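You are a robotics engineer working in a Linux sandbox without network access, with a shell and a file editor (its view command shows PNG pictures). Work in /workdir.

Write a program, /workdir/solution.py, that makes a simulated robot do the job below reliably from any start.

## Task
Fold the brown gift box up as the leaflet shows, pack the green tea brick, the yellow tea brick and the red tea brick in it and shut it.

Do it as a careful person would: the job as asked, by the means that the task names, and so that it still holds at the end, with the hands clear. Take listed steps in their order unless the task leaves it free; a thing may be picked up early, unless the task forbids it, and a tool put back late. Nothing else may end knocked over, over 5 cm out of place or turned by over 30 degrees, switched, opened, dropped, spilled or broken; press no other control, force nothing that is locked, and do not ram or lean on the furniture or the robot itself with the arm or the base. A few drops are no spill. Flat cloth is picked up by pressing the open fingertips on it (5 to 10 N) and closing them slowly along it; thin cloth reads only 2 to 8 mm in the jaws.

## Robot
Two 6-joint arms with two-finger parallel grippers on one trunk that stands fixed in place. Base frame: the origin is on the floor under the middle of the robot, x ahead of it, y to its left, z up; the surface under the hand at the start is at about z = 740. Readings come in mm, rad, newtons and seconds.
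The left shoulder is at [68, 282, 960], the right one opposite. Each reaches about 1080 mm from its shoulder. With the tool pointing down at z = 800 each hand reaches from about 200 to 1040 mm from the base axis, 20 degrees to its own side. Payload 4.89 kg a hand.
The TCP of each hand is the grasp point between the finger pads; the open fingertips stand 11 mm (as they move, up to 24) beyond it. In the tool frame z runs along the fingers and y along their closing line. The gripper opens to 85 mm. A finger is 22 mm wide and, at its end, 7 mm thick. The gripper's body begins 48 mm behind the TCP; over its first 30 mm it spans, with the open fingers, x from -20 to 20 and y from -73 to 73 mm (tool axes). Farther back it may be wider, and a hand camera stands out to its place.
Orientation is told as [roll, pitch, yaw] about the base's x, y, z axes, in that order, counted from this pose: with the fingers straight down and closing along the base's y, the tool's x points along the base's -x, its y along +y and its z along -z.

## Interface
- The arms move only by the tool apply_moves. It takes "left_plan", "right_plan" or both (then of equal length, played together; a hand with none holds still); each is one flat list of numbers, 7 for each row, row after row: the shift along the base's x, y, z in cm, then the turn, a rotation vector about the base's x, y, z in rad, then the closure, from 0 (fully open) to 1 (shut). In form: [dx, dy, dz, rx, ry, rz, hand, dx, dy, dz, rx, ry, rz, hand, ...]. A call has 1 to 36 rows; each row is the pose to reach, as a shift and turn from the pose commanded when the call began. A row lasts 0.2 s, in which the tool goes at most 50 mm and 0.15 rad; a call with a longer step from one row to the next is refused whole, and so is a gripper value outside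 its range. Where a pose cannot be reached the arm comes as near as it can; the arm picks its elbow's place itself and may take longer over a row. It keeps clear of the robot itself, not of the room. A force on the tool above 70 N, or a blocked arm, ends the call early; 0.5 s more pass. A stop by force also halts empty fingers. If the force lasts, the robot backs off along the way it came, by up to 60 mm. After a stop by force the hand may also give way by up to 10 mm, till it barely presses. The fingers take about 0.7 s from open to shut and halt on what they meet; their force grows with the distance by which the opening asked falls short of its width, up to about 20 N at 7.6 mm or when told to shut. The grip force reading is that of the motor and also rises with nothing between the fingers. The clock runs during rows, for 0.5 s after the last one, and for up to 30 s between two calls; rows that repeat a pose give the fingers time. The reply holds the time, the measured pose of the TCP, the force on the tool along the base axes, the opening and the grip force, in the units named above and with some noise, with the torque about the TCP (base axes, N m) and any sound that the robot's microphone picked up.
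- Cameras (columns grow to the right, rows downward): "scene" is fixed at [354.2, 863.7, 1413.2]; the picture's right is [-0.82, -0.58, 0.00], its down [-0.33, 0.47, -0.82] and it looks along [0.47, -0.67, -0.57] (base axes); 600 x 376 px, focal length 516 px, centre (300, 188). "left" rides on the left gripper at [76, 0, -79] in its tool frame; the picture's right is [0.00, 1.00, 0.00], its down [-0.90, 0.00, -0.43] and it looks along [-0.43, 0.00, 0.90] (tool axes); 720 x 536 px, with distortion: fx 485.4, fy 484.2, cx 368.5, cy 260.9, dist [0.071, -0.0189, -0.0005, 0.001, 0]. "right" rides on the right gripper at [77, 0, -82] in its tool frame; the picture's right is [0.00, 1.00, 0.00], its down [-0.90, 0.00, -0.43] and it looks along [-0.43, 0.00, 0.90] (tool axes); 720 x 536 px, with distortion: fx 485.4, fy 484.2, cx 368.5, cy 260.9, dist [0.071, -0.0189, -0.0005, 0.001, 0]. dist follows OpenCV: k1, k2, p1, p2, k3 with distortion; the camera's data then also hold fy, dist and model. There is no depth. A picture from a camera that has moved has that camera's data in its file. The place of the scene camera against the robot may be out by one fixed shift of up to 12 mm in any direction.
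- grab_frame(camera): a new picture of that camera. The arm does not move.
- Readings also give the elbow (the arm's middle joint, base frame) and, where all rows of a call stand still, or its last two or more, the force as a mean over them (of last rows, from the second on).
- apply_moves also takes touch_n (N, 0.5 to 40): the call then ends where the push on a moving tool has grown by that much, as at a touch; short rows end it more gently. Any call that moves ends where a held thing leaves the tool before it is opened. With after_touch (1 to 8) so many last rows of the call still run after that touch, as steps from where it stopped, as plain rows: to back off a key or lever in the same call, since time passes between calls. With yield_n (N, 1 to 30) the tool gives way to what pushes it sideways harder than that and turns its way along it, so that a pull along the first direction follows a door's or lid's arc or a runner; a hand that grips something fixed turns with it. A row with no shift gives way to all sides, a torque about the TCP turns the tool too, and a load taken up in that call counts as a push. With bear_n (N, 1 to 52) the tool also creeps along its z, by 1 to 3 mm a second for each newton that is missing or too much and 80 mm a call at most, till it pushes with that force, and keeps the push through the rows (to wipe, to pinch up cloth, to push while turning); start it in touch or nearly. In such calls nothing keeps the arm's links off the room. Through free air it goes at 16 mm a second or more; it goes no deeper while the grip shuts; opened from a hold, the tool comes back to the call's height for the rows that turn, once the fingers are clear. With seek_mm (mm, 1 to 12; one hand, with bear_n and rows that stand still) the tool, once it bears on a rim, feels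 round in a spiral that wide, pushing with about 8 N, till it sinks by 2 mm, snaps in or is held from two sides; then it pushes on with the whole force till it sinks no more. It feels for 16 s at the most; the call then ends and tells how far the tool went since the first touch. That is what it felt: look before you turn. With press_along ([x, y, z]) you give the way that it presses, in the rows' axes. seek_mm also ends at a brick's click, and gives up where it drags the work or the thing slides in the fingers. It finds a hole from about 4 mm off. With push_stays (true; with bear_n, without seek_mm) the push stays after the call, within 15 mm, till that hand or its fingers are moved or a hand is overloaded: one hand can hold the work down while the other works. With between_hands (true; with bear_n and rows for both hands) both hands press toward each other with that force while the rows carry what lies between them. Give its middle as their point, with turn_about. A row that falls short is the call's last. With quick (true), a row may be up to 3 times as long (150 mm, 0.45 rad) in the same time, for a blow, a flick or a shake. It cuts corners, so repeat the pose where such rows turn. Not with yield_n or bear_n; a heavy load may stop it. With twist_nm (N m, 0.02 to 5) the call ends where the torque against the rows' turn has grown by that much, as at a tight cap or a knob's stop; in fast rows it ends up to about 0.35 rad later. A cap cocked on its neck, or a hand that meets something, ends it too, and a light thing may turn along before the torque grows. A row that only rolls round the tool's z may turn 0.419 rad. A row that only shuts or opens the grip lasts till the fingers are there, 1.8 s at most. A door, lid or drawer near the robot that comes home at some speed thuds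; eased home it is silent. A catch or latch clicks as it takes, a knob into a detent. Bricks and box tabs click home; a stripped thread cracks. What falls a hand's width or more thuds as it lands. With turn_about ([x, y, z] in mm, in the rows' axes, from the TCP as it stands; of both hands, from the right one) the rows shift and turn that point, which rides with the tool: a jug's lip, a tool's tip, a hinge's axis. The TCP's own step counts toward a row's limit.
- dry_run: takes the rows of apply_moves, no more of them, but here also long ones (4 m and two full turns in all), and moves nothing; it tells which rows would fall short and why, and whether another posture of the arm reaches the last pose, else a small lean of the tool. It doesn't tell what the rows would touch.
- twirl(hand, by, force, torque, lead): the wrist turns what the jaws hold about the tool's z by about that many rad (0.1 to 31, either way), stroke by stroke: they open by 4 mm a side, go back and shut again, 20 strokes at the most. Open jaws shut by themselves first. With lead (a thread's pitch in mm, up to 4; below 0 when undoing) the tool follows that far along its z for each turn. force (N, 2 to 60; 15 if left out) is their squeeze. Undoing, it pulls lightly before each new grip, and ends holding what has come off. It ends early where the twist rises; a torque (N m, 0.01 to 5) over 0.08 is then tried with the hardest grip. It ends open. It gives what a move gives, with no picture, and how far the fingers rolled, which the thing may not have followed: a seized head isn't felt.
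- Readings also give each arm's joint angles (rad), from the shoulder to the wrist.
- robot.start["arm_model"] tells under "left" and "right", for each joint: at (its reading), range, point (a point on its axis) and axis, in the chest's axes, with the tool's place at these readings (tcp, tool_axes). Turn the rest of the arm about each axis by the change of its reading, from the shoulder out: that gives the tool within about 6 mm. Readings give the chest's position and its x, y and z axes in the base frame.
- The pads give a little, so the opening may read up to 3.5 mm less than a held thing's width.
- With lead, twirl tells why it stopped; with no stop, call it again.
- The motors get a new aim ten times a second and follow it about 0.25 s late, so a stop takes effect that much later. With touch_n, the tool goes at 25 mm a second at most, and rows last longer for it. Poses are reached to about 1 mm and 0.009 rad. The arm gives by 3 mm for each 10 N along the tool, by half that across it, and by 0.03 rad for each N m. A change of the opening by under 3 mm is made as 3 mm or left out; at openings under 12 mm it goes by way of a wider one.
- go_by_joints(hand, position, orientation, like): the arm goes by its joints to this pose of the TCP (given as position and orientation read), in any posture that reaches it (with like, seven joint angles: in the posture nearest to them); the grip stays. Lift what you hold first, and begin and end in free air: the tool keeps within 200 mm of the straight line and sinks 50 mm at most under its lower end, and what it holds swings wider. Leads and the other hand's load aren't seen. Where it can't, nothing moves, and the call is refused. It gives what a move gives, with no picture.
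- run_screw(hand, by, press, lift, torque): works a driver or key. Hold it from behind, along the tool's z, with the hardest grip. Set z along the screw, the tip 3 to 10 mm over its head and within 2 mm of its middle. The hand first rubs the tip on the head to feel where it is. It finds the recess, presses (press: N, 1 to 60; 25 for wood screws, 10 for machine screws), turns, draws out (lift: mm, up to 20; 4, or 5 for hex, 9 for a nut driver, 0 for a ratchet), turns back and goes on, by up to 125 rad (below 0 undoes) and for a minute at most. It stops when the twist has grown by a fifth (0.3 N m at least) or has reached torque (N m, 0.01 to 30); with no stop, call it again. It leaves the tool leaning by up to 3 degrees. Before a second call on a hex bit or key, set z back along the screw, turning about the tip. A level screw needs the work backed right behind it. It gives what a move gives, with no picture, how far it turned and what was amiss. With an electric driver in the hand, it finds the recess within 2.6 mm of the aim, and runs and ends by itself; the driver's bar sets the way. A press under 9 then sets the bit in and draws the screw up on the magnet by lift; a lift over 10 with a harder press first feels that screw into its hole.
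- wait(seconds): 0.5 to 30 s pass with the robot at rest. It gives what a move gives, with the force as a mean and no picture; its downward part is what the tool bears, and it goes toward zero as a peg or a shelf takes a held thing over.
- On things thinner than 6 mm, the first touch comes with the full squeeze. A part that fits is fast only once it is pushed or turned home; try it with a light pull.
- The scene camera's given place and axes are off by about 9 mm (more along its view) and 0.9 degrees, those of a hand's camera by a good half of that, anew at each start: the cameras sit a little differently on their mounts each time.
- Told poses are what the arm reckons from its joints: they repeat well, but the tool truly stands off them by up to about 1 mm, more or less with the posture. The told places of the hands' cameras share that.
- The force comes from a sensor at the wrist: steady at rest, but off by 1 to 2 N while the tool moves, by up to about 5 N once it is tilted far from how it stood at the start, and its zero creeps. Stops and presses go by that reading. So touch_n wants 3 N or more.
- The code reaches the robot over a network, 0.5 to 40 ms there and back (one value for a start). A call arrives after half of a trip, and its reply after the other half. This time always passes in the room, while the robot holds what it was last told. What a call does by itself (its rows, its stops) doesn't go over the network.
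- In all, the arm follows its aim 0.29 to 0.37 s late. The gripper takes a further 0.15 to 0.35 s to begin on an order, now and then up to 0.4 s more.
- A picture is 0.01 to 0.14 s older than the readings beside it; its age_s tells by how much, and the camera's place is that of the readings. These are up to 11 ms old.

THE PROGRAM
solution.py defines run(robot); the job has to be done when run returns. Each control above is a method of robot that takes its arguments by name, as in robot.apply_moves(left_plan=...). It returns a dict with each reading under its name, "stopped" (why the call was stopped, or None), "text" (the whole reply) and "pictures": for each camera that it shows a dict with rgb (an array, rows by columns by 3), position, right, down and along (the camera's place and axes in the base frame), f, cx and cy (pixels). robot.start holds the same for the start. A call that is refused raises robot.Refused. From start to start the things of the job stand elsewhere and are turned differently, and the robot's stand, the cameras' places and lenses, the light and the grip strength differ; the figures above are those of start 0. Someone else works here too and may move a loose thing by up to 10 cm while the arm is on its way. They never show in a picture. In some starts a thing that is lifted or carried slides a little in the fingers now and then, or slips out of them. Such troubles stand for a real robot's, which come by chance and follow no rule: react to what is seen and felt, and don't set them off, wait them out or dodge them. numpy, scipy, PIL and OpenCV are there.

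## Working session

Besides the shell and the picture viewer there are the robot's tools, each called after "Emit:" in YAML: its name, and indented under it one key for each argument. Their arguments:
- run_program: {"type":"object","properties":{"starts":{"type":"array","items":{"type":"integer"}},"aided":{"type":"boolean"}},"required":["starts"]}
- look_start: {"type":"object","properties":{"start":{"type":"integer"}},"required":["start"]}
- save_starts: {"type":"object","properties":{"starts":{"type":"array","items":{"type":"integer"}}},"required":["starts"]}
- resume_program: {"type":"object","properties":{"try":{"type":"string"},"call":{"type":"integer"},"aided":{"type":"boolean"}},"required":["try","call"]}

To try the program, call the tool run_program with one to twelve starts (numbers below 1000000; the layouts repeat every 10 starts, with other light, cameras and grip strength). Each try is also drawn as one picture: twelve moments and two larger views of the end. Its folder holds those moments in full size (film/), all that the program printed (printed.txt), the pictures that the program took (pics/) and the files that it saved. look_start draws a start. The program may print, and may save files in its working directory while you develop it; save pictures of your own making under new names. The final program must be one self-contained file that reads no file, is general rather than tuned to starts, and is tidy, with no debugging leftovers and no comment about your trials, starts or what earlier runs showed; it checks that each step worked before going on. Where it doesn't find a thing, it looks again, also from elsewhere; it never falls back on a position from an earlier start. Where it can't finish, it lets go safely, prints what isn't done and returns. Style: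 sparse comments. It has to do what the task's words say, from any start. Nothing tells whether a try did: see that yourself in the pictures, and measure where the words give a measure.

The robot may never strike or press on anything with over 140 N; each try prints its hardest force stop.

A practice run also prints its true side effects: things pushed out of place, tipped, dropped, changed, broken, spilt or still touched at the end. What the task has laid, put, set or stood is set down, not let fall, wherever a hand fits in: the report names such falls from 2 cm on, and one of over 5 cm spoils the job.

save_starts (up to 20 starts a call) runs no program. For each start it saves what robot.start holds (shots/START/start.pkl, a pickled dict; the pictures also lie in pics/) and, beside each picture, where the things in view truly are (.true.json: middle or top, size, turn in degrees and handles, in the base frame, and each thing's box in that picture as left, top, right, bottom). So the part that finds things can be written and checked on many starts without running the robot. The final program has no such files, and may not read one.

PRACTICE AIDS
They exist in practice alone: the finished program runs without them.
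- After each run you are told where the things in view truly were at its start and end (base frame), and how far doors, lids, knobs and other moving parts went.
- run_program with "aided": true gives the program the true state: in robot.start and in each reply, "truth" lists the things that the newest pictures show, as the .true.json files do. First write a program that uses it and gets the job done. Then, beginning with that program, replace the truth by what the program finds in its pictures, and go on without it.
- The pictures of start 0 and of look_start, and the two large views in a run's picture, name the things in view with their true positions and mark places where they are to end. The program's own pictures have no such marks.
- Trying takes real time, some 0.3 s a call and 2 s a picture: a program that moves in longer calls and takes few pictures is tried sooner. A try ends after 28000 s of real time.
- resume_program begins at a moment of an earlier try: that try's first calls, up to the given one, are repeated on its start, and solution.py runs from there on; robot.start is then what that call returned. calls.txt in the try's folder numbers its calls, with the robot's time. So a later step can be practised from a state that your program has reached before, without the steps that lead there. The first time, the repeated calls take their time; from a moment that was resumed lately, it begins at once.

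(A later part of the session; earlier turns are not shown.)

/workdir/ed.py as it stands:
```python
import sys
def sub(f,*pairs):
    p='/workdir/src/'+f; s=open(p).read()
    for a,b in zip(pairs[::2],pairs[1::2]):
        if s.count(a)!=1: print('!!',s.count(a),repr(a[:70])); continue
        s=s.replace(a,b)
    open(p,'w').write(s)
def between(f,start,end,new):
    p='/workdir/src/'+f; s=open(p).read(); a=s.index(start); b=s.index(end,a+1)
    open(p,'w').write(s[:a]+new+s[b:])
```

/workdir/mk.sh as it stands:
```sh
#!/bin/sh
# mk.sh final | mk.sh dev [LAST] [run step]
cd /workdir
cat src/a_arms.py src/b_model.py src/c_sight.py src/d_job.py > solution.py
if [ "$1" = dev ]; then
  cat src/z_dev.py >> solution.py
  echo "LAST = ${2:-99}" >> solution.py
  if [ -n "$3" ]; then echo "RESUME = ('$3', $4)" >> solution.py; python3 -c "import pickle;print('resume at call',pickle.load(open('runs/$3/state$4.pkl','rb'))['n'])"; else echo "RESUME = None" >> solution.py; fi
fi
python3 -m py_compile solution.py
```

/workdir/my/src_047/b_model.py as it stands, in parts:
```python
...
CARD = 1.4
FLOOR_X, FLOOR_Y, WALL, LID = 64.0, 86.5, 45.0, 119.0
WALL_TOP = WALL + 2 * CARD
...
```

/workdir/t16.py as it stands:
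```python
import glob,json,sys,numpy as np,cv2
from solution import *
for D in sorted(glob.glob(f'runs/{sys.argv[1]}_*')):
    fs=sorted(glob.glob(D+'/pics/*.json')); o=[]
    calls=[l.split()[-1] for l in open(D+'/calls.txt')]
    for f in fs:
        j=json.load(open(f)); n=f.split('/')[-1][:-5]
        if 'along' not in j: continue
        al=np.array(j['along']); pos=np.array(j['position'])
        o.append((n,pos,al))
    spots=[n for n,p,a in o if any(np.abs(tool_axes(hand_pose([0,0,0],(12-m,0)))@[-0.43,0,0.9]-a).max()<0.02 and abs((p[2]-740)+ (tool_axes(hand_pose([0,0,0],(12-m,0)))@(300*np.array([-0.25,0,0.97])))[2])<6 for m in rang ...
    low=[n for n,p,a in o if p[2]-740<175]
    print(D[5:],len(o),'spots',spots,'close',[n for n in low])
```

```bash
cd /workdir; python3 - <<'E'
from ed import *
sub('b_model.py',"FLOOR_X, FLOOR_Y, WALL, LID = 64.0, 86.5, 45.0, 119.0","FLOOR_X, FLOOR_Y, WALL = 64.0, 86.5, 45.0")
E
sh mk.sh final; diff solution.py my/final_052.py; cp solution.py my/final_053.py
```

```text
205c205
< FLOOR_X, FLOOR_Y, WALL = 64.0, 86.5, 45.0
---
> FLOOR_X, FLOOR_Y, WALL, LID = 64.0, 86.5, 45.0, 119.0
```

Emit:
run_program:
  starts: [1060,2171,3282,4393,5404,6515,7626,8737,9848,10959]

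```text
start 1060: the program ran to its end; ended at 889 s after 292 calls; force stops 0; side effects: none; picture: runs/053_start1060/film.png
truly, at the start (base frame, mm): brown gift box middle [776.0, 100.0, 741.0], turned -113.0 degrees; tea brick middle [710.0, -158.0, 749.0], turned -48.0 degrees; brown gift box inside top [778.0, 99.0, 743.0], turned -113.0 degrees; tea brick middle [834.0, -204.0, 749.0], turned 38.0 degrees; tea brick middle [638.0, 356.0, 749.0], turned 41.0 degrees; brown gift box left front ear middle [737.0, 235.0, 741.0], turned to -0.0 degrees (shut 90.0, open 0.0); brown gift box right front ear middle [651.0, 35.0, 741.0], turned to -0.0 degrees (shut 90.0, open 0.0); brown gift box right side middle [733.0, 0.0, 741.0], turned to 0.0 degrees (shut 90.0, open 0.0); brown gift box left side middle [819.0, 200.0, 741.0], turned to 0.0 degrees (shut 90.0, open 0.0); brown gift box inner wall middle [649.0, 154.0, 741.0], turned to 0.0 degrees (shut 90.0, open 0.0); brown gift box wall top middle [673.0, 144.0, 741.0], turned to -0.0 degrees (shut 90.0, open 0.0); brown gift box right back ear middle [813.0, -34.0, 741.0], turned to 0.0 degrees (shut 90.0, open 0.0); brown gift box front wall middle [696.0, 134.0, 741.0], turned to -0.0 degrees (shut 90.0, open 0.0); leaflet middle [1060.0, 495.0, 873.0], turned -74.0 degrees; brown gift box left back ear middle [898.0, 166.0, 741.0], turned to 0.0 degrees (shut 90.0, open 0.0); brown gift box right lid wing middle [895.0, -58.0, 741.0], turned to 0.0 degrees (shut 90.0, open 0.0)
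truly, at the end (base frame, mm): brown gift box middle [680.0, 4.0, 741.0], turned 180.0 degrees; brown gift box wall top middle [680.0, 65.0, 787.0], turned to 90.2 degrees (shut 90.0, open 0.0); brown gift box right front ear middle [622.0, 65.0, 764.0], turned to 89.6 degrees (shut 90.0, open 0.0); brown gift box front wall middle [680.0, 68.0, 764.0], turned to 89.3 degrees (shut 90.0, open 0.0); brown gift box inner wall middle [680.0, 61.0, 764.0], turned to 88.9 degrees (shut 90.0, open 0.0); brown gift box back wall middle [679.0, -61.0, 764.0], turned to 87.2 degrees (shut 90.0, open 0.0); brown gift box lid flap middle [680.0, 57.0, 768.0], turned to 86.6 degrees (shut 90.0, open 0.0)
truly, parts that move: brown gift box left front ear turns from 90 (shut) to 0 (open) degrees: -0 at the start, -47.3 to 140 on the way, 89.6 at the end; brown gift box right front ear turns from 90 (shut) to 0 (open) degrees: -0 at the start, -45.8 to 139.9 on the way, 89.6 at the end; brown gift box right side turns from 90 (shut) to 0 (open) degrees: 0 at the start, 0 to 150.7 on the way, 89.9 at the end; brown gift box left side turns from 90 (shut) to 0 (open) degrees: 0 at the start, 0 to 151.1 on the way, 90.1 at the end; brown gift box inner wall turns from 90 (shut) to 0 (open) degrees: 0 at the start, 0 to 109.4 on the way, 88.9 at the end; brown gift box wall top turns from 90 (shut) to 0 (open) degrees: -0 at the start, -0 to 99.1 on the way, 90.2 at the end; brown gift box right back ear turns from 90 (shut) to 0 (open) degrees: 0 at the start, -45.7 to 150.3 on the way, 89.4 at the end; brown gift box front wall turns from 90 (shut) to 0 (open) degrees: -0 at the start, -0.1 to 91.3 on the way, 89.3 at the end
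The box is folded, packed and shut.

start 2171: the program ran to its end; ended at 968 s after 323 calls; force stops 0; side effects: none; picture: runs/053_start2171/film.png
truly, at the start (base frame, mm): brown gift box middle [766.0, -71.0, 741.0], turned -62.0 degrees; tea brick middle [890.0, -291.0, 749.0], turned 43.0 degrees; brown gift box inside top [768.0, -70.0, 743.0], turned -62.0 degrees; tea brick middle [1066.0, -199.0, 749.0], turned -117.0 degrees; tea brick middle [855.0, 220.0, 749.0], turned 92.0 degrees; brown gift box left front ear middle [636.0, -16.0, 741.0], turned to -0.0 degrees (shut 90.0, open 0.0); brown gift box left side middle [715.0, 26.0, 741.0], turned to 0.0 degrees (shut 90.0, open 0.0); brown gift box inner wall middle [644.0, -135.0, 741.0], turned to -0.0 degrees (shut 90.0, open 0.0); brown gift box right front ear middle [739.0, -209.0, 741.0], turned to -0.0 degrees (shut 90.0, open 0.0); brown gift box wall top middle [667.0, -124.0, 741.0], turned to -0.0 degrees (shut 90.0, open 0.0); brown gift box left back ear middle [791.0, 66.0, 741.0], turned to 0.0 degrees (shut 90.0, open 0.0); brown gift box front wall middle [690.0, -111.0, 741.0], turned to -0.0 degrees (shut 90.0, open 0.0); brown gift box left lid wing middle [871.0, 97.0, 741.0], turned to 0.0 degrees (shut 90.0, open 0.0); brown gift box right side middle [817.0, -167.0, 741.0], turned to 0.0 degrees (shut 90.0, open 0.0); brown gift box back wall middle [843.0, -30.0, 741.0], turned to -0.0 degrees (shut 90.0, open 0.0); brown gift box lid middle [915.0, 8.0, 741.0], turned to -0.0 degrees (shut 90.0, open 0.0)
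truly, at the end (base frame, mm): brown gift box middle [731.0, 4.0, 741.0], turned 180.0 degrees; brown gift box right front ear middle [674.0, 66.0, 764.0], turned to 89.6 degrees (shut 90.0, open 0.0); brown gift box wall top middle [732.0, 65.0, 786.0], turned to 91.7 degrees (shut 90.0, open 0.0); brown gift box front wall middle [732.0, 69.0, 764.0], turned to 89.4 degrees (shut 90.0, open 0.0); brown gift box back wall middle [731.0, -61.0, 764.0], turned to 87.2 degrees (shut 90.0, open 0.0); brown gift box inner wall middle [732.0, 61.0, 764.0], turned to 87.4 degrees (shut 90.0, open 0.0); brown gift box lid flap middle [732.0, 57.0, 768.0], turned to 86.6 degrees (shut 90.0, open 0.0)
truly, parts that move: brown gift box left front ear turns from 90 (shut) to 0 (open) degrees: -0 at the start, -42.4 to 140.8 on the way, 89.6 at the end; brown gift box left side turns from 90 (shut) to 0 (open) degrees: 0 at the start, 0 to 149.9 on the way, 89.8 at the end; brown gift box inner wall turns from 90 (shut) to 0 (open) degrees: -0 at the start, -0 to 98.9 on the way, 87.4 at the end; brown gift box right front ear turns from 90 (shut) to 0 (open) degrees: -0 at the start, -42.4 to 140.3 on the way, 89.6 at the end; brown gift box wall top turns from 90 (shut) to 0 (open) degrees: -0 at the start, -0 to 98.9 on the way, 91.7 at the end; brown gift box left back ear turns from 90 (shut) to 0 (open) degrees: 0 at the start, -42.4 to 147.9 on the way, 89.3 at the end; brown gift box front wall turns from 90 (shut) to 0 (open) degrees: -0 at the start, -0.1 to 91.9 on the way, 89.4 at the end; brown gift box left lid wing turns from 90 (shut) to 0 (open) degrees: 0 at the start, 0 to 150 on the way, 88.9 at the end
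The box is folded, packed and shut.

start 3282: the program ran to its end; ended at 1006 s after 328 calls; force stops 0; side effects: none; picture: runs/053_start3282/film.png
truly, at the start (base frame, mm): brown gift box middle [828.0, 2.0, 741.0], turned 4.0 degrees; tea brick middle [796.0, -297.0, 749.0], turned -111.0 degrees; brown gift box inside top [828.0, 3.0, 743.0], turned 4.0 degrees; tea brick middle [626.0, -77.0, 749.0], turned 127.0 degrees; tea brick middle [840.0, 342.0, 749.0], turned -61.0 degrees; brown gift box left lid wing middle [716.0, 164.0, 741.0], turned to 0.0 degrees (shut 90.0, open 0.0); brown gift box lid flap middle [809.0, 246.0, 741.0], turned to 0.0 degrees (shut 90.0, open 0.0); brown gift box lid middle [815.0, 169.0, 741.0], turned to -0.0 degrees (shut 90.0, open 0.0); brown gift box left back ear middle [713.0, 79.0, 741.0], turned to 0.0 degrees (shut 90.0, open 0.0); brown gift box back wall middle [821.0, 88.0, 741.0], turned to -0.0 degrees (shut 90.0, open 0.0); brown gift box left front ear middle [726.0, -96.0, 741.0], turned to -0.0 degrees (shut 90.0, open 0.0); brown gift box right lid wing middle [913.0, 180.0, 741.0], turned to 0.0 degrees (shut 90.0, open 0.0); brown gift box left side middle [719.0, -7.0, 741.0], turned to 0.0 degrees (shut 90.0, open 0.0); brown gift box inner wall middle [838.0, -136.0, 741.0], turned to 0.0 degrees (shut 90.0, open 0.0); brown gift box wall top middle [836.0, -111.0, 741.0], turned to -0.0 degrees (shut 90.0, open 0.0); brown gift box right back ear middle [930.0, 96.0, 741.0], turned to 0.0 degrees (shut 90.0, open 0.0)
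truly, at the end (base frame, mm): brown gift box middle [682.0, 5.0, 741.0], turned -180.0 degrees; brown gift box wall top middle [682.0, 66.0, 787.0], turned to 88.4 degrees (shut 90.0, open 0.0); brown gift box right front ear middle [624.0, 65.0, 764.0], turned to 89.6 degrees (shut 90.0, open 0.0); brown gift box front wall middle [682.0, 69.0, 764.0], turned to 89.3 degrees (shut 90.0, open 0.0); brown gift box lid flap middle [682.0, 57.0, 768.0], turned to 86.7 degrees (shut 90.0, open 0.0); brown gift box back wall middle [682.0, -61.0, 764.0], turned to 87.2 degrees (shut 90.0, open 0.0)
truly, parts that move: brown gift box left lid wing turns from 90 (shut) to 0 (open) degrees: 0 at the start, 0 to 152.6 on the way, 90.3 at the end; brown gift box lid flap turns from 90 (shut) to 0 (open) degrees: 0 at the start, 0 to 103.8 on the way, 86.7 at the end; brown gift box lid turns from 90 (shut) to 0 (open) degrees: -0 at the start, -1.3 to 92.8 on the way, 92.8 at the end; brown gift box left back ear turns from 90 (shut) to 0 (open) degrees: 0 at the start, -43.7 to 148.6 on the way, 89.4 at the end; brown gift box back wall turns from 90 (shut) to 0 (open) degrees: -0 at the start, -0.3 to 90.6 on the way, 87.2 at the end; brown gift box left front ear turns from 90 (shut) to 0 (open) degrees: -0 at the start, -43.8 to 140.5 on the way, 89.6 at the end; brown gift box right lid wing turns from 90 (shut) to 0 (open) degrees: 0 at the start, 0 to 151 on the way, 89.4 at the end; brown gift box left side turns from 90 (shut) to 0 (open) degrees: 0 at the start, 0 to 150.2 on the way, 89.9 at the end
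The box is folded, packed and shut.

start 4393: the program ran to its end; ended at 888 s after 292 calls; force stops 0; side effects: none; picture: runs/053_start4393/film.png
truly, at the start (base frame, mm): brown gift box middle [765.0, -35.0, 741.0], turned -103.0 degrees; tea brick middle [724.0, -254.0, 749.0], turned 126.0 degrees; brown gift box inside top [767.0, -35.0, 743.0], turned -103.0 degrees; tea brick middle [1018.0, -207.0, 749.0], turned -94.0 degrees; tea brick middle [838.0, 320.0, 749.0], turned 35.0 degrees; brown gift box right side middle [741.0, -141.0, 741.0], turned to 0.0 degrees (shut 90.0, open 0.0); brown gift box right front ear middle [654.0, -121.0, 741.0], turned to -0.0 degrees (shut 90.0, open 0.0); brown gift box left front ear middle [702.0, 91.0, 741.0], turned to -0.0 degrees (shut 90.0, open 0.0); brown gift box right back ear middle [826.0, -160.0, 741.0], turned to 0.0 degrees (shut 90.0, open 0.0); brown gift box left side middle [789.0, 72.0, 741.0], turned to 0.0 degrees (shut 90.0, open 0.0); brown gift box right lid wing middle [911.0, -168.0, 741.0], turned to 0.0 degrees (shut 90.0, open 0.0)
truly, at the end (base frame, mm): brown gift box middle [732.0, 5.0, 741.0], turned -180.0 degrees; brown gift box right front ear middle [674.0, 66.0, 764.0], turned to 89.6 degrees (shut 90.0, open 0.0); brown gift box wall top middle [732.0, 66.0, 787.0], turned to 90.3 degrees (shut 90.0, open 0.0); brown gift box front wall middle [732.0, 69.0, 764.0], turned to 89.3 degrees (shut 90.0, open 0.0); brown gift box inner wall middle [732.0, 62.0, 764.0], turned to 88.8 degrees (shut 90.0, open 0.0); brown gift box lid flap middle [732.0, 58.0, 768.0], turned to 86.7 degrees (shut 90.0, open 0.0); brown gift box back wall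 middle [733.0, -60.0, 764.0], turned to 87.2 degrees (shut 90.0, open 0.0)
truly, parts that move: brown gift box right side turns from 90 (shut) to 0 (open) degrees: 0 at the start, 0 to 151.1 on the way, 90 at the end; brown gift box right front ear turns from 90 (shut) to 0 (open) degrees: -0 at the start, -47 to 140.7 on the way, 89.6 at the end; brown gift box left front ear turns from 90 (shut) to 0 (open) degrees: -0 at the start, -38.2 to 142 on the way, 89.6 at the end; brown gift box right back ear turns from 90 (shut) to 0 (open) degrees: 0 at the start, -47 to 148.2 on the way, 89.4 at the end; brown gift box left side turns from 90 (shut) to 0 (open) degrees: 0 at the start, 0 to 148.8 on the way, 89.9 at the end; brown gift box right lid wing turns from 90 (shut) to 0 (open) degrees: 0 at the start, 0 to 151.1 on the way, 89.6 at the end; brown gift box front wall turns from 90 (shut) to 0 (open) degrees: -0 at the start, -0.1 to 92 on the way, 89.3 at the end; brown gift box wall top turns from 90 (shut) to 0 (open) degrees: -0 at the start, -0 to 98.9 on the way, 90.3 at the end
The box is folded, packed and shut.

start 5404: the program ran to its end; ended at 994 s after 338 calls; force stops 0; side effects: none; picture: runs/053_start5404/film.png
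truly, at the start (base frame, mm): brown gift box middle [773.0, 18.0, 741.0], turned -108.0 degrees; tea brick middle [724.0, -216.0, 749.0], turned 74.0 degrees; brown gift box inside top [775.0, 17.0, 743.0], turned -108.0 degrees; tea brick middle [841.0, -227.0, 749.0], turned -44.0 degrees; tea brick middle [848.0, 279.0, 749.0], turned 22.0 degrees; brown gift box left front ear middle [721.0, 149.0, 741.0], turned to -0.0 degrees (shut 90.0, open 0.0); brown gift box inner wall middle [641.0, 59.0, 741.0], turned to -0.0 degrees (shut 90.0, open 0.0); brown gift box wall top middle [666.0, 52.0, 741.0], turned to -0.0 degrees (shut 90.0, open 0.0); brown gift box front wall middle [690.0, 44.0, 741.0], turned to -0.0 degrees (shut 90.0, open 0.0); brown gift box left side middle [806.0, 122.0, 741.0], turned to 0.0 degrees (shut 90.0, open 0.0); brown gift box right side middle [740.0, -86.0, 741.0], turned to 0.0 degrees (shut 90.0, open 0.0); brown gift box right back ear middle [822.0, -112.0, 741.0], turned to 0.0 degrees (shut 90.0, open 0.0); brown gift box right front ear middle [655.0, -59.0, 741.0], turned to -0.0 degrees (shut 90.0, open 0.0)
truly, at the end (base frame, mm): brown gift box middle [730.0, 4.0, 741.0], turned 180.0 degrees; brown gift box right front ear middle [672.0, 65.0, 764.0], turned to 89.6 degrees (shut 90.0, open 0.0); brown gift box wall top middle [730.0, 65.0, 787.0], turned to 87.9 degrees (shut 90.0, open 0.0); brown gift box front wall middle [730.0, 68.0, 764.0], turned to 89.3 degrees (shut 90.0, open 0.0); brown gift box inner wall middle [730.0, 61.0, 765.0], turned to 91.2 degrees (shut 90.0, open 0.0); brown gift box back wall middle [730.0, -61.0, 764.0], turned to 87.2 degrees (shut 90.0, open 0.0); brown gift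 box lid flap middle [730.0, 57.0, 769.0], turned to 86.8 degrees (shut 90.0, open 0.0)
truly, parts that move: brown gift box left front ear turns from 90 (shut) to 0 (open) degrees: -0 at the start, -45.4 to 140.4 on the way, 89.6 at the end; brown gift box inner wall turns from 90 (shut) to 0 (open) degrees: -0 at the start, -0 to 109.2 on the way, 91.2 at the end; brown gift box wall top turns from 90 (shut) to 0 (open) degrees: -0 at the start, -0 to 98.9 on the way, 87.9 at the end; brown gift box front wall turns from 90 (shut) to 0 (open) degrees: -0 at the start, -0.1 to 91.8 on the way, 89.3 at the end; brown gift box left side turns from 90 (shut) to 0 (open) degrees: 0 at the start, 0 to 150.7 on the way, 89.9 at the end; brown gift box right side turns from 90 (shut) to 0 (open) degrees: 0 at the start, 0 to 150.6 on the way, 89.9 at the end; brown gift box right back ear turns from 90 (shut) to 0 (open) degrees: 0 at the start, -45.3 to 148.5 on the way, 89.4 at the end; brown gift box right front ear turns from 90 (shut) to 0 (open) degrees: -0 at the start, -45.4 to 141.8 on the way, 89.6 at the end
The box is folded, packed and shut.

start 6515: the program ran to its end; ended at 911 s after 303 calls; force stops 0; side effects: none; picture: runs/053_start6515/film.png
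truly, at the start (base frame, mm): brown gift box middle [783.0, 4.0, 741.0], turned -89.0 degrees; tea brick middle [670.0, -258.0, 749.0], turned 114.0 degrees; brown gift box inside top [785.0, 4.0, 743.0], turned -89.0 degrees; tea brick middle [838.0, -243.0, 749.0], turned 85.0 degrees; tea brick middle [839.0, 238.0, 749.0], turned -21.0 degrees; brown gift box right front ear middle [696.0, -107.0, 741.0], turned to -0.0 degrees (shut 90.0, open 0.0); brown gift box left front ear middle [692.0, 111.0, 741.0], turned to -0.0 degrees (shut 90.0, open 0.0); brown gift box inner wall middle [645.0, 1.0, 741.0], turned to 0.0 degrees (shut 90.0, open 0.0); brown gift box left side middle [781.0, 113.0, 741.0], turned to 0.0 degrees (shut 90.0, open 0.0); brown gift box wall top middle [670.0, 2.0, 741.0], turned to -0.0 degrees (shut 90.0, open 0.0); brown gift box front wall middle [696.0, 2.0, 741.0], turned to -0.0 degrees (shut 90.0, open 0.0); brown gift box right side middle [785.0, -105.0, 741.0], turned to 0.0 degrees (shut 90.0, open 0.0)
truly, at the end (base frame, mm): brown gift box middle [680.0, 4.0, 741.0], turned 180.0 degrees; brown gift box wall top middle [680.0, 65.0, 787.0], turned to 88.3 degrees (shut 90.0, open 0.0); brown gift box right front ear middle [622.0, 66.0, 764.0], turned to 89.6 degrees (shut 90.0, open 0.0); brown gift box front wall middle [680.0, 69.0, 764.0], turned to 89.3 degrees (shut 90.0, open 0.0); brown gift box inner wall middle [680.0, 62.0, 765.0], turned to 90.7 degrees (shut 90.0, open 0.0); brown gift box lid flap middle [680.0, 57.0, 769.0], turned to 86.7 degrees (shut 90.0, open 0.0); brown gift box back wall middle [679.0, -61.0, 764.0], turned to 87.1 degrees (shut 90.0, open 0.0)
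truly, parts that move: brown gift box right front ear turns from 90 (shut) to 0 (open) degrees: -0 at the start, -38 to 138.7 on the way, 89.6 at the end; brown gift box left front ear turns from 90 (shut) to 0 (open) degrees: -0 at the start, -43.1 to 140.2 on the way, 89.6 at the end; brown gift box inner wall turns from 90 (shut) to 0 (open) degrees: 0 at the start, 0 to 109 on the way, 90.7 at the end; brown gift box left side turns from 90 (shut) to 0 (open) degrees: 0 at the start, 0 to 150 on the way, 89.9 at the end; brown gift box wall top turns from 90 (shut) to 0 (open) degrees: -0 at the start, -0 to 99 on the way, 88.3 at the end; brown gift box front wall turns from 90 (shut) to 0 (open) degrees: -0 at the start, -0 to 91.9 on the way, 89.3 at the end; brown gift box right side turns from 90 (shut) to 0 (open) degrees: 0 at the start, 0 to 148.8 on the way, 89.9 at the end; brown gift box left back ear turns from 90 (shut) to 0 (open) degrees: 0 at the start, -43 to 148.6 on the way, 89.3 at the end
The box is folded, packed and shut.

start 7626: the program ran to its end; ended at 938 s after 317 calls; force stops 0; side effects: none; picture: runs/053_start7626/film.png
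truly, at the start (base frame, mm): brown gift box middle [846.0, 55.0, 741.0], turned 59.0 degrees; tea brick middle [735.0, -181.0, 749.0], turned -124.0 degrees; brown gift box inside top [845.0, 56.0, 743.0], turned 59.0 degrees; tea brick middle [932.0, -279.0, 749.0], turned 35.0 degrees; tea brick middle [912.0, 314.0, 749.0], turned 12.0 degrees; brown gift box lid flap middle [637.0, 183.0, 741.0], turned to -0.0 degrees (shut 90.0, open 0.0); brown gift box left side middle [789.0, -38.0, 741.0], turned to 0.0 degrees (shut 90.0, open 0.0); brown gift box left front ear middle [865.0, -84.0, 741.0], turned to -0.0 degrees (shut 90.0, open 0.0); brown gift box left back ear middle [716.0, 7.0, 741.0], turned to 0.0 degrees (shut 90.0, open 0.0); brown gift box left lid wing middle [649.0, 60.0, 741.0], turned to 0.0 degrees (shut 90.0, open 0.0); brown gift box lid middle [703.0, 143.0, 741.0], turned to -0.0 degrees (shut 90.0, open 0.0); brown gift box right lid wing middle [752.0, 229.0, 741.0], turned to 0.0 degrees (shut 90.0, open 0.0); brown gift box back wall middle [772.0, 101.0, 741.0], turned to -0.0 degrees (shut 90.0, open 0.0); brown gift box front wall middle [920.0, 10.0, 741.0], turned to -0.0 degrees (shut 90.0, open 0.0); brown gift box right back ear middle [829.0, 193.0, 741.0], turned to 0.0 degrees (shut 90.0, open 0.0)
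truly, at the end (base frame, mm): brown gift box middle [781.0, 4.0, 741.0], turned -180.0 degrees; brown gift box right front ear middle [723.0, 65.0, 764.0], turned to 89.6 degrees (shut 90.0, open 0.0); brown gift box wall top middle [781.0, 65.0, 787.0], turned to 89.1 degrees (shut 90.0, open 0.0)
truly, parts that move: brown gift box lid flap turns from 90 (shut) to 0 (open) degrees: -0 at the start, -0 to 102.8 on the way, 86.7 at the end; brown gift box left side turns from 90 (shut) to 0 (open) degrees: 0 at the start, 0 to 149.7 on the way, 89.9 at the end; brown gift box left front ear turns from 90 (shut) to 0 (open) degrees: -0 at the start, -41.9 to 141.2 on the way, 89.6 at the end; brown gift box left back ear turns from 90 (shut) to 0 (open) degrees: 0 at the start, -41.8 to 148.1 on the way, 89.3 at the end; brown gift box left lid wing turns from 90 (shut) to 0 (open) degrees: 0 at the start, 0 to 148.9 on the way, 88 at the end; brown gift box lid turns from 90 (shut) to 0 (open) degrees: -0 at the start, -1.2 to 92.8 on the way, 92.8 at the end; brown gift box right lid wing turns from 90 (shut) to 0 (open) degrees: 0 at the start, 0 to 151.2 on the way, 89.3 at the end; brown gift box back wall turns from 90 (shut) to 0 (open) degrees: -0 at the start, -0.4 to 90.6 on the way, 87.1 at the end
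The box is folded, packed and shut.

start 8737: the program ran to its end; ended at 877 s after 290 calls; force stops 0; side effects: none; picture: runs/053_start8737/film.png
truly, at the start (base frame, mm): brown gift box middle [774.0, 102.0, 741.0], turned -159.0 degrees; tea brick middle [736.0, -190.0, 749.0], turned 12.0 degrees; brown gift box inside top [775.0, 101.0, 743.0], turned -159.0 degrees; tea brick middle [811.0, -279.0, 749.0], turned 98.0 degrees; tea brick middle [908.0, 383.0, 749.0], turned 78.0 degrees; brown gift box right front ear middle [641.0, 147.0, 741.0], turned to -0.0 degrees (shut 90.0, open 0.0); brown gift box right lid wing middle [742.0, -93.0, 741.0], turned to 0.0 degrees (shut 90.0, open 0.0); brown gift box inner wall middle [725.0, 231.0, 741.0], turned to 0.0 degrees (shut 90.0, open 0.0); brown gift box wall top middle [734.0, 208.0, 741.0], turned to -0.0 degrees (shut 90.0, open 0.0); brown gift box right side middle [672.0, 64.0, 741.0], turned to 0.0 degrees (shut 90.0, open 0.0); brown gift box front wall middle [744.0, 183.0, 741.0], turned to -0.0 degrees (shut 90.0, open 0.0); brown gift box right back ear middle [703.0, -17.0, 741.0], turned to 0.0 degrees (shut 90.0, open 0.0); brown gift box lid flap middle [861.0, -127.0, 741.0], turned to 0.0 degrees (shut 90.0, open 0.0); brown gift box lid middle [833.0, -55.0, 741.0], turned to -0.0 degrees (shut 90.0, open 0.0)
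truly, at the end (base frame, mm): brown gift box middle [682.0, 4.0, 741.0], turned 180.0 degrees; brown gift box wall top middle [682.0, 65.0, 787.0], turned to 90.3 degrees (shut 90.0, open 0.0); brown gift box right front ear middle [624.0, 65.0, 764.0], turned to 89.6 degrees (shut 90.0, open 0.0); brown gift box front wall middle [682.0, 68.0, 764.0], turned to 89.3 degrees (shut 90.0, open 0.0); brown gift box back wall middle [682.0, -62.0, 764.0], turned to 87.2 degrees (shut 90.0, open 0.0); brown gift box inner wall middle [682.0, 61.0, 764.0], turned to 88.8 degrees (shut 90.0, open 0.0); brown gift box lid flap middle [682.0, 56.0, 768.0], turned to 86.6 degrees (shut 90.0, open 0.0)
truly, parts that move: brown gift box right front ear turns from 90 (shut) to 0 (open) degrees: -0 at the start, -45.5 to 140 on the way, 89.6 at the end; brown gift box right lid wing turns from 90 (shut) to 0 (open) degrees: 0 at the start, 0 to 151.7 on the way, 89.6 at the end; brown gift box inner wall turns from 90 (shut) to 0 (open) degrees: 0 at the start, 0 to 109.1 on the way, 88.8 at the end; brown gift box wall top turns from 90 (shut) to 0 (open) degrees: -0 at the start, -0 to 99.1 on the way, 90.3 at the end; brown gift box right side turns from 90 (shut) to 0 (open) degrees: 0 at the start, 0 to 150.6 on the way, 89.9 at the end; brown gift box front wall turns from 90 (shut) to 0 (open) degrees: -0 at the start, -0.1 to 91.6 on the way, 89.3 at the end; brown gift box right back ear turns from 90 (shut) to 0 (open) degrees: 0 at the start, -45.4 to 148.9 on the way, 89.4 at the end; brown gift box lid flap turns from 90 (shut) to 0 (open) degrees: 0 at the start, 0 to 101.6 on the way, 86.6 at the end
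The box is folded, packed and shut.

start 9848: the program ran to its end; ended at 955 s after 321 calls; force stops 0; side effects: none; picture: runs/053_start9848/film.png
truly, at the start (base frame, mm): brown gift box middle [764.0, 79.0, 741.0], turned -50.0 degrees; tea brick middle [852.0, -215.0, 749.0], turned -41.0 degrees; brown gift box inside top [766.0, 80.0, 743.0], turned -50.0 degrees; tea brick middle [933.0, -74.0, 749.0], turned -119.0 degrees; tea brick middle [755.0, 339.0, 749.0], turned 171.0 degrees; brown gift box inner wall middle [659.0, -10.0, 741.0], turned to 0.0 degrees (shut 90.0, open 0.0); brown gift box right front ear middle [766.0, -62.0, 741.0], turned to -0.0 degrees (shut 90.0, open 0.0); brown gift box left side middle [694.0, 162.0, 741.0], turned to 0.0 degrees (shut 90.0, open 0.0); brown gift box wall top middle [678.0, 6.0, 741.0], turned to -0.0 degrees (shut 90.0, open 0.0); brown gift box left back ear middle [760.0, 218.0, 741.0], turned to 0.0 degrees (shut 90.0, open 0.0); brown gift box left front ear middle [626.0, 105.0, 741.0], turned to -0.0 degrees (shut 90.0, open 0.0); brown gift box front wall middle [698.0, 23.0, 741.0], turned to -0.0 degrees (shut 90.0, open 0.0); brown gift box left lid wing middle [831.0, 265.0, 741.0], turned to 0.0 degrees (shut 90.0, open 0.0); brown gift box right side middle [835.0, -4.0, 741.0], turned to 0.0 degrees (shut 90.0, open 0.0); brown gift box back wall middle [831.0, 135.0, 741.0], turned to -0.0 degrees (shut 90.0, open 0.0); brown gift box lid middle [893.0, 188.0, 741.0], turned to -0.0 degrees (shut 90.0, open 0.0)
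truly, at the end (base frame, mm): brown gift box middle [680.0, 4.0, 741.0], turned -180.0 degrees; brown gift box wall top middle [680.0, 65.0, 787.0], turned to 90.3 degrees (shut 90.0, open 0.0); brown gift box right front ear middle [622.0, 65.0, 764.0], turned to 89.6 degrees (shut 90.0, open 0.0); brown gift box front wall middle [680.0, 68.0, 764.0], turned to 89.3 degrees (shut 90.0, open 0.0); brown gift box inner wall middle [680.0, 61.0, 764.0], turned to 88.8 degrees (shut 90.0, open 0.0); brown gift box back wall middle [680.0, -61.0, 764.0], turned to 87.2 degrees (shut 90.0, open 0.0); brown gift box lid flap middle [680.0, 57.0, 768.0], turned to 86.6 degrees (shut 90.0, open 0.0)
truly, parts that move: brown gift box inner wall turns from 90 (shut) to 0 (open) degrees: 0 at the start, 0 to 109.1 on the way, 88.8 at the end; brown gift box right front ear turns from 90 (shut) to 0 (open) degrees: -0 at the start, -45.7 to 139.8 on the way, 89.6 at the end; brown gift box left side turns from 90 (shut) to 0 (open) degrees: 0 at the start, 0 to 150.4 on the way, 89.9 at the end; brown gift box wall top turns from 90 (shut) to 0 (open) degrees: -0 at the start, -0 to 98.2 on the way, 90.3 at the end; brown gift box left back ear turns from 90 (shut) to 0 (open) degrees: 0 at the start, -44.4 to 149.8 on the way, 89.3 at the end; brown gift box left front ear turns from 90 (shut) to 0 (open) degrees: -0 at the start, -44.5 to 140.1 on the way, 89.6 at the end; brown gift box front wall turns from 90 (shut) to 0 (open) degrees: -0 at the start, -0.1 to 91.1 on the way, 89.3 at the end; brown gift box left lid wing turns from 90 (shut) to 0 (open) degrees: 0 at the start, 0 to 149.8 on the way, 88.6 at the end
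The box is folded, packed and shut.

start 10959: the program ran to its end; ended at 891 s after 293 calls; force stops 0; side effects: none; picture: runs/053_start10959/film.png
truly, at the start (base frame, mm): brown gift box middle [735.0, 63.0, 741.0], turned -81.0 degrees; tea brick middle [749.0, -157.0, 749.0], turned -157.0 degrees; brown gift box inside top [737.0, 64.0, 743.0], turned -81.0 degrees; tea brick middle [831.0, -337.0, 749.0], turned -20.0 degrees; tea brick middle [761.0, 317.0, 749.0], turned 127.0 degrees; brown gift box right front ear middle [665.0, -58.0, 741.0], turned to -0.0 degrees (shut 90.0, open 0.0); brown gift box right side middle [753.0, -44.0, 741.0], turned to 0.0 degrees (shut 90.0, open 0.0); brown gift box left side middle [718.0, 171.0, 741.0], turned to 0.0 degrees (shut 90.0, open 0.0); brown gift box inner wall middle [599.0, 41.0, 741.0], turned to -0.0 degrees (shut 90.0, open 0.0); brown gift box wall top middle [624.0, 46.0, 741.0], turned to -0.0 degrees (shut 90.0, open 0.0); brown gift box left front ear middle [630.0, 157.0, 741.0], turned to -0.0 degrees (shut 90.0, open 0.0); brown gift box front wall middle [650.0, 50.0, 741.0], turned to -0.0 degrees (shut 90.0, open 0.0); brown gift box left back ear middle [803.0, 185.0, 741.0], turned to 0.0 degrees (shut 90.0, open 0.0); brown gift box right back ear middle [838.0, -31.0, 741.0], turned to 0.0 degrees (shut 90.0, open 0.0); brown gift box left lid wing middle [889.0, 188.0, 741.0], turned to 0.0 degrees (shut 90.0, open 0.0); leaflet middle [1055.0, 421.0, 873.0], turned -80.0 degrees
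truly, at the end (base frame, mm): brown gift box middle [682.0, 4.0, 741.0], turned -180.0 degrees; brown gift box wall top middle [681.0, 65.0, 787.0], turned to 90.6 degrees (shut 90.0, open 0.0); brown gift box right front ear middle [623.0, 65.0, 764.0], turned to 89.6 degrees (shut 90.0, open 0.0); brown gift box front wall middle [681.0, 68.0, 764.0], turned to 89.3 degrees (shut 90.0, open 0.0); brown gift box back wall middle [682.0, -61.0, 764.0], turned to 87.2 degrees (shut 90.0, open 0.0); brown gift box inner wall middle [681.0, 61.0, 764.0], turned to 88.5 degrees (shut 90.0, open 0.0); brown gift box lid flap middle [681.0, 57.0, 768.0], turned to 86.7 degrees (shut 90.0, open 0.0)
truly, parts that move: brown gift box right front ear turns from 90 (shut) to 0 (open) degrees: -0 at the start, -50.2 to 139.8 on the way, 89.6 at the end; brown gift box right side turns from 90 (shut) to 0 (open) degrees: 0 at the start, 0 to 151.9 on the way, 90.4 at the end; brown gift box left side turns from 90 (shut) to 0 (open) degrees: 0 at the start, 0 to 148.3 on the way, 89.9 at the end; brown gift box inner wall turns from 90 (shut) to 0 (open) degrees: -0 at the start, -0 to 109.1 on the way, 88.5 at the end; brown gift box wall top turns from 90 (shut) to 0 (open) degrees: -0 at the start, -0 to 99 on the way, 90.6 at the end; brown gift box left front ear turns from 90 (shut) to 0 (open) degrees: -0 at the start, -35.9 to 141.3 on the way, 89.6 at the end; brown gift box front wall turns from 90 (shut) to 0 (open) degrees: -0 at the start, -0 to 91.7 on the way, 89.3 at the end; brown gift box left back ear turns from 90 (shut) to 0 (open) degrees: 0 at the start, -35.8 to 148.2 on the way, 89.3 at the end
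The box is folded, packed and shut.
```

```bash
cd /workdir; python3 t16.py 053 | sed 's/ close.*//'; python3 - <<'E'
import glob,cv2,numpy as np
rows=[]
for D in sorted(glob.glob('runs/053_*')):
    fs=sorted(glob.glob(D+'/pics/*.png'))
    a=[cv2.resize(cv2.imread(f),(330,246),interpolation=cv2.INTER_AREA) for f in (fs[-3],fs[-2])]
    cv2.putText(a[0],D[14:],(5,25),0,0.8,(255,255,255),2)
    rows.append(np.hstack(a))
cv2.imwrite('my/final053.png',np.vstack([np.hstack(rows[i:i+2]) for i in range(0,10,2)]))
E
```

```text
053_start1060 65 spots []
053_start10959 65 spots []
053_start2171 72 spots ['302_right']
053_start3282 76 spots ['046_right', '270_right']
053_start4393 65 spots []
053_start5404 77 spots ['039_right', '068_right', '318_right']
053_start6515 67 spots []
053_start7626 76 spots ['039_right']
053_start8737 67 spots []
053_start9848 79 spots []
```

View /workdir/my/final053.png

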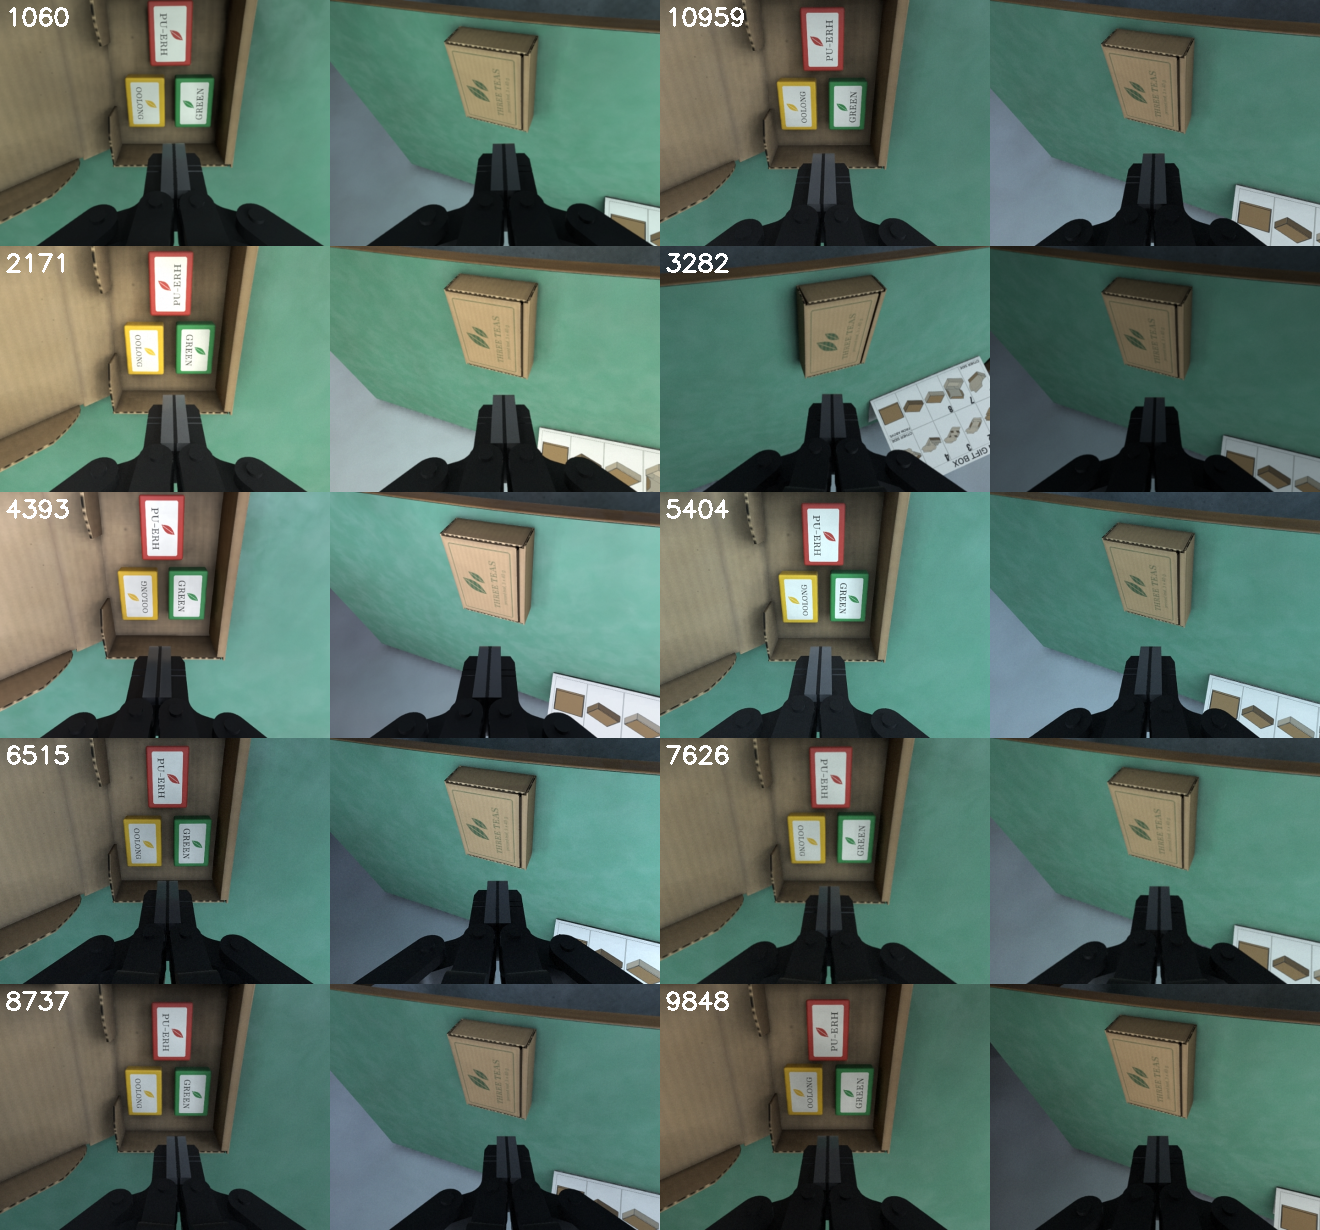

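```bash
cd /workdir; for s in 3282 9848; do ls runs/053_start$s/pics/*.png | xargs -n1 basename | sed 's/.png//; s/_left/l/; s/_right/r/' | tr '\n' ' '; echo; done; tail -48 runs/053_start3282/calls.txt | awk '{printf "%s:%s:%s ", $1,$2,substr($4,1,1)}'; python3 - <<'E'
import glob,cv2,numpy as np
def strip(s,n,before=2,count=5):
    fs=sorted(glob.glob(f'runs/053_start{s}/pics/*.png'))
    i=next(i for i,f in enumerate(fs) if int(f.split('/')[-1][:3])>=n) if n>0 else len(fs)+n+before
    fs=fs[i-before:i-before+count]
    a=[cv2.resize(cv2.imread(f),(220,164),interpolation=cv2.INTER_AREA) for f in fs]
    for im,f in zip(a,fs): cv2.putText(im,f'{s} '+f.split('/')[-1][:-4],(3,14),0,0.45,(255,255,255),1)
    return np.hstack(a+[0*a[0]]*(count-len(a)))
cv2.imwrite('my/spots053.png',np.vstack([np.hstack([strip(*a,2,3),strip(*b,2,3)]) for a,b in (((2171,302),(3282,46)),((3282,270),(5404,39)),((5404,68),(5404,318)),((7626,39),(3282,-5)))]))
E
```

```text
000l 000r 000_scene 002l 003r 005l 006r 010l 013l 016l 018l 022r 025r 028r 030r 033r 035r 046r 049l 050r 058l 059r 062l 063r 070l 071r 073l 074r 081l 082r 084l 085r 092l 093r 095l 096r 102l 103r 124l 125r 158l 159r 189l 190r 203l 204r 239l 240r 250l 251r 262l 263r 265r 267r 270r 272r 274r 281r 288l 289r 292l 294r 302r 309l 310r 313l 315l 317l 322l 329l 330r 333l 354l 355r 377l 378r 
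000l 000r 000_scene 002l 003r 005l 006r 011l 013l 016l 018l 022r 025r 028r 030r 033r 035r 047r 049r 061l 064l 075l 076r 084l 085r 087l 088r 091l 092r 094l 095r 098l 099r 101l 102r 105l 106r 108l 109r 115l 116r 119l 120r 126l 127r 147l 148r 180l 181r 211l 212r 224l 225r 260l 261r 271l 272r 282l 283r 286r 288r 295r 301l 302r 306l 308r 310r 317r 323l 324r 328l 330l 332l 337l 343l 344r 347l 369l 370r 
281:844.9:g 282:845.0:g 283:847.9:a 284:850.6:a 285:850.6:g 286:856.5:a 287:858.1:a 288:862.4:a 289:868.1:a 290:870.7:a 291:872.6:a 292:874.0:a 293:876.3:a 294:880.1:a 295:881.6:a 296:882.9:a 297:883.9:a 298:887.8:a 299:890.0:a 300:891.5:a 301:893.1:a 302:918.7:w 303:920.5:a 304:926.2:a 305:926.2:g 306:926.3:g 307:932.3:a 308:933.9:a 309:938.2:a 310:943.9:a 311:946.7:a 312:948.5:a 313:950.0:a 314:952.3:a 315:956.1:a 316:957.6:a 317:958.8:a 318:959.9:a 319:963.8:a 320:966.0:a 321:967.5:a 322:969.1:a 323:994.6:w 324:996.5:a 325:1002.2:a 326:1002.2:g 327:1002.3:g 328:1005.6:a 
```

View /workdir/my/spots053.png

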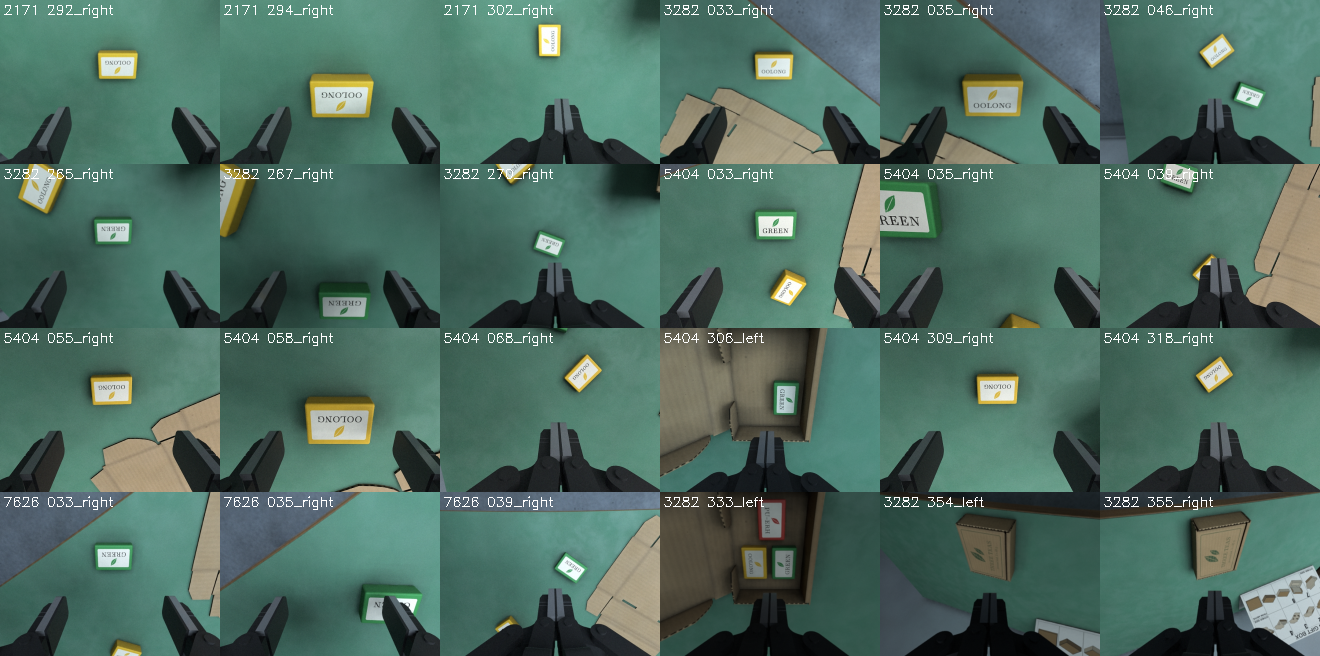

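```bash
cd /workdir; cat runs/053_start9848/pics/087_left.json | head -c 700; echo; python3 - <<'E'
import glob,cv2,numpy as np
D='runs/053_start9848/pics/'
a=[]
for n in ('075_left','076_right','087_left','088_right','094_left','095_right','101_left','102_right','108_left','109_right','119_left','120_right'):
    im=cv2.resize(cv2.imread(D+n+'.png'),(300,224),interpolation=cv2.INTER_AREA); cv2.putText(im,n,(3,14),0,0.5,(255,255,255),1); a.append(im)
cv2.imwrite('my/m9848.png',np.vstack([np.hstack(a[i:i+4]) for i in (0,4,8)]))
E
grep -c MOVED runs/04*/log.txt | grep -v ":0"
```

```text
{"position": [691.2, 195.6, 842.1], "right": [0.9986, 0.0518, -0.0118], "down": [0.0483, -0.7947, 0.6051], "along": [0.022, -0.6047, -0.7962], "f": 485.4, "cx": 368.5, "cy": 260.9, "fy": 484.2, "dist": [0.071, -0.0189, -0.0005, 0.001, 0], "model": "radial", "age_s": 0.051}
```

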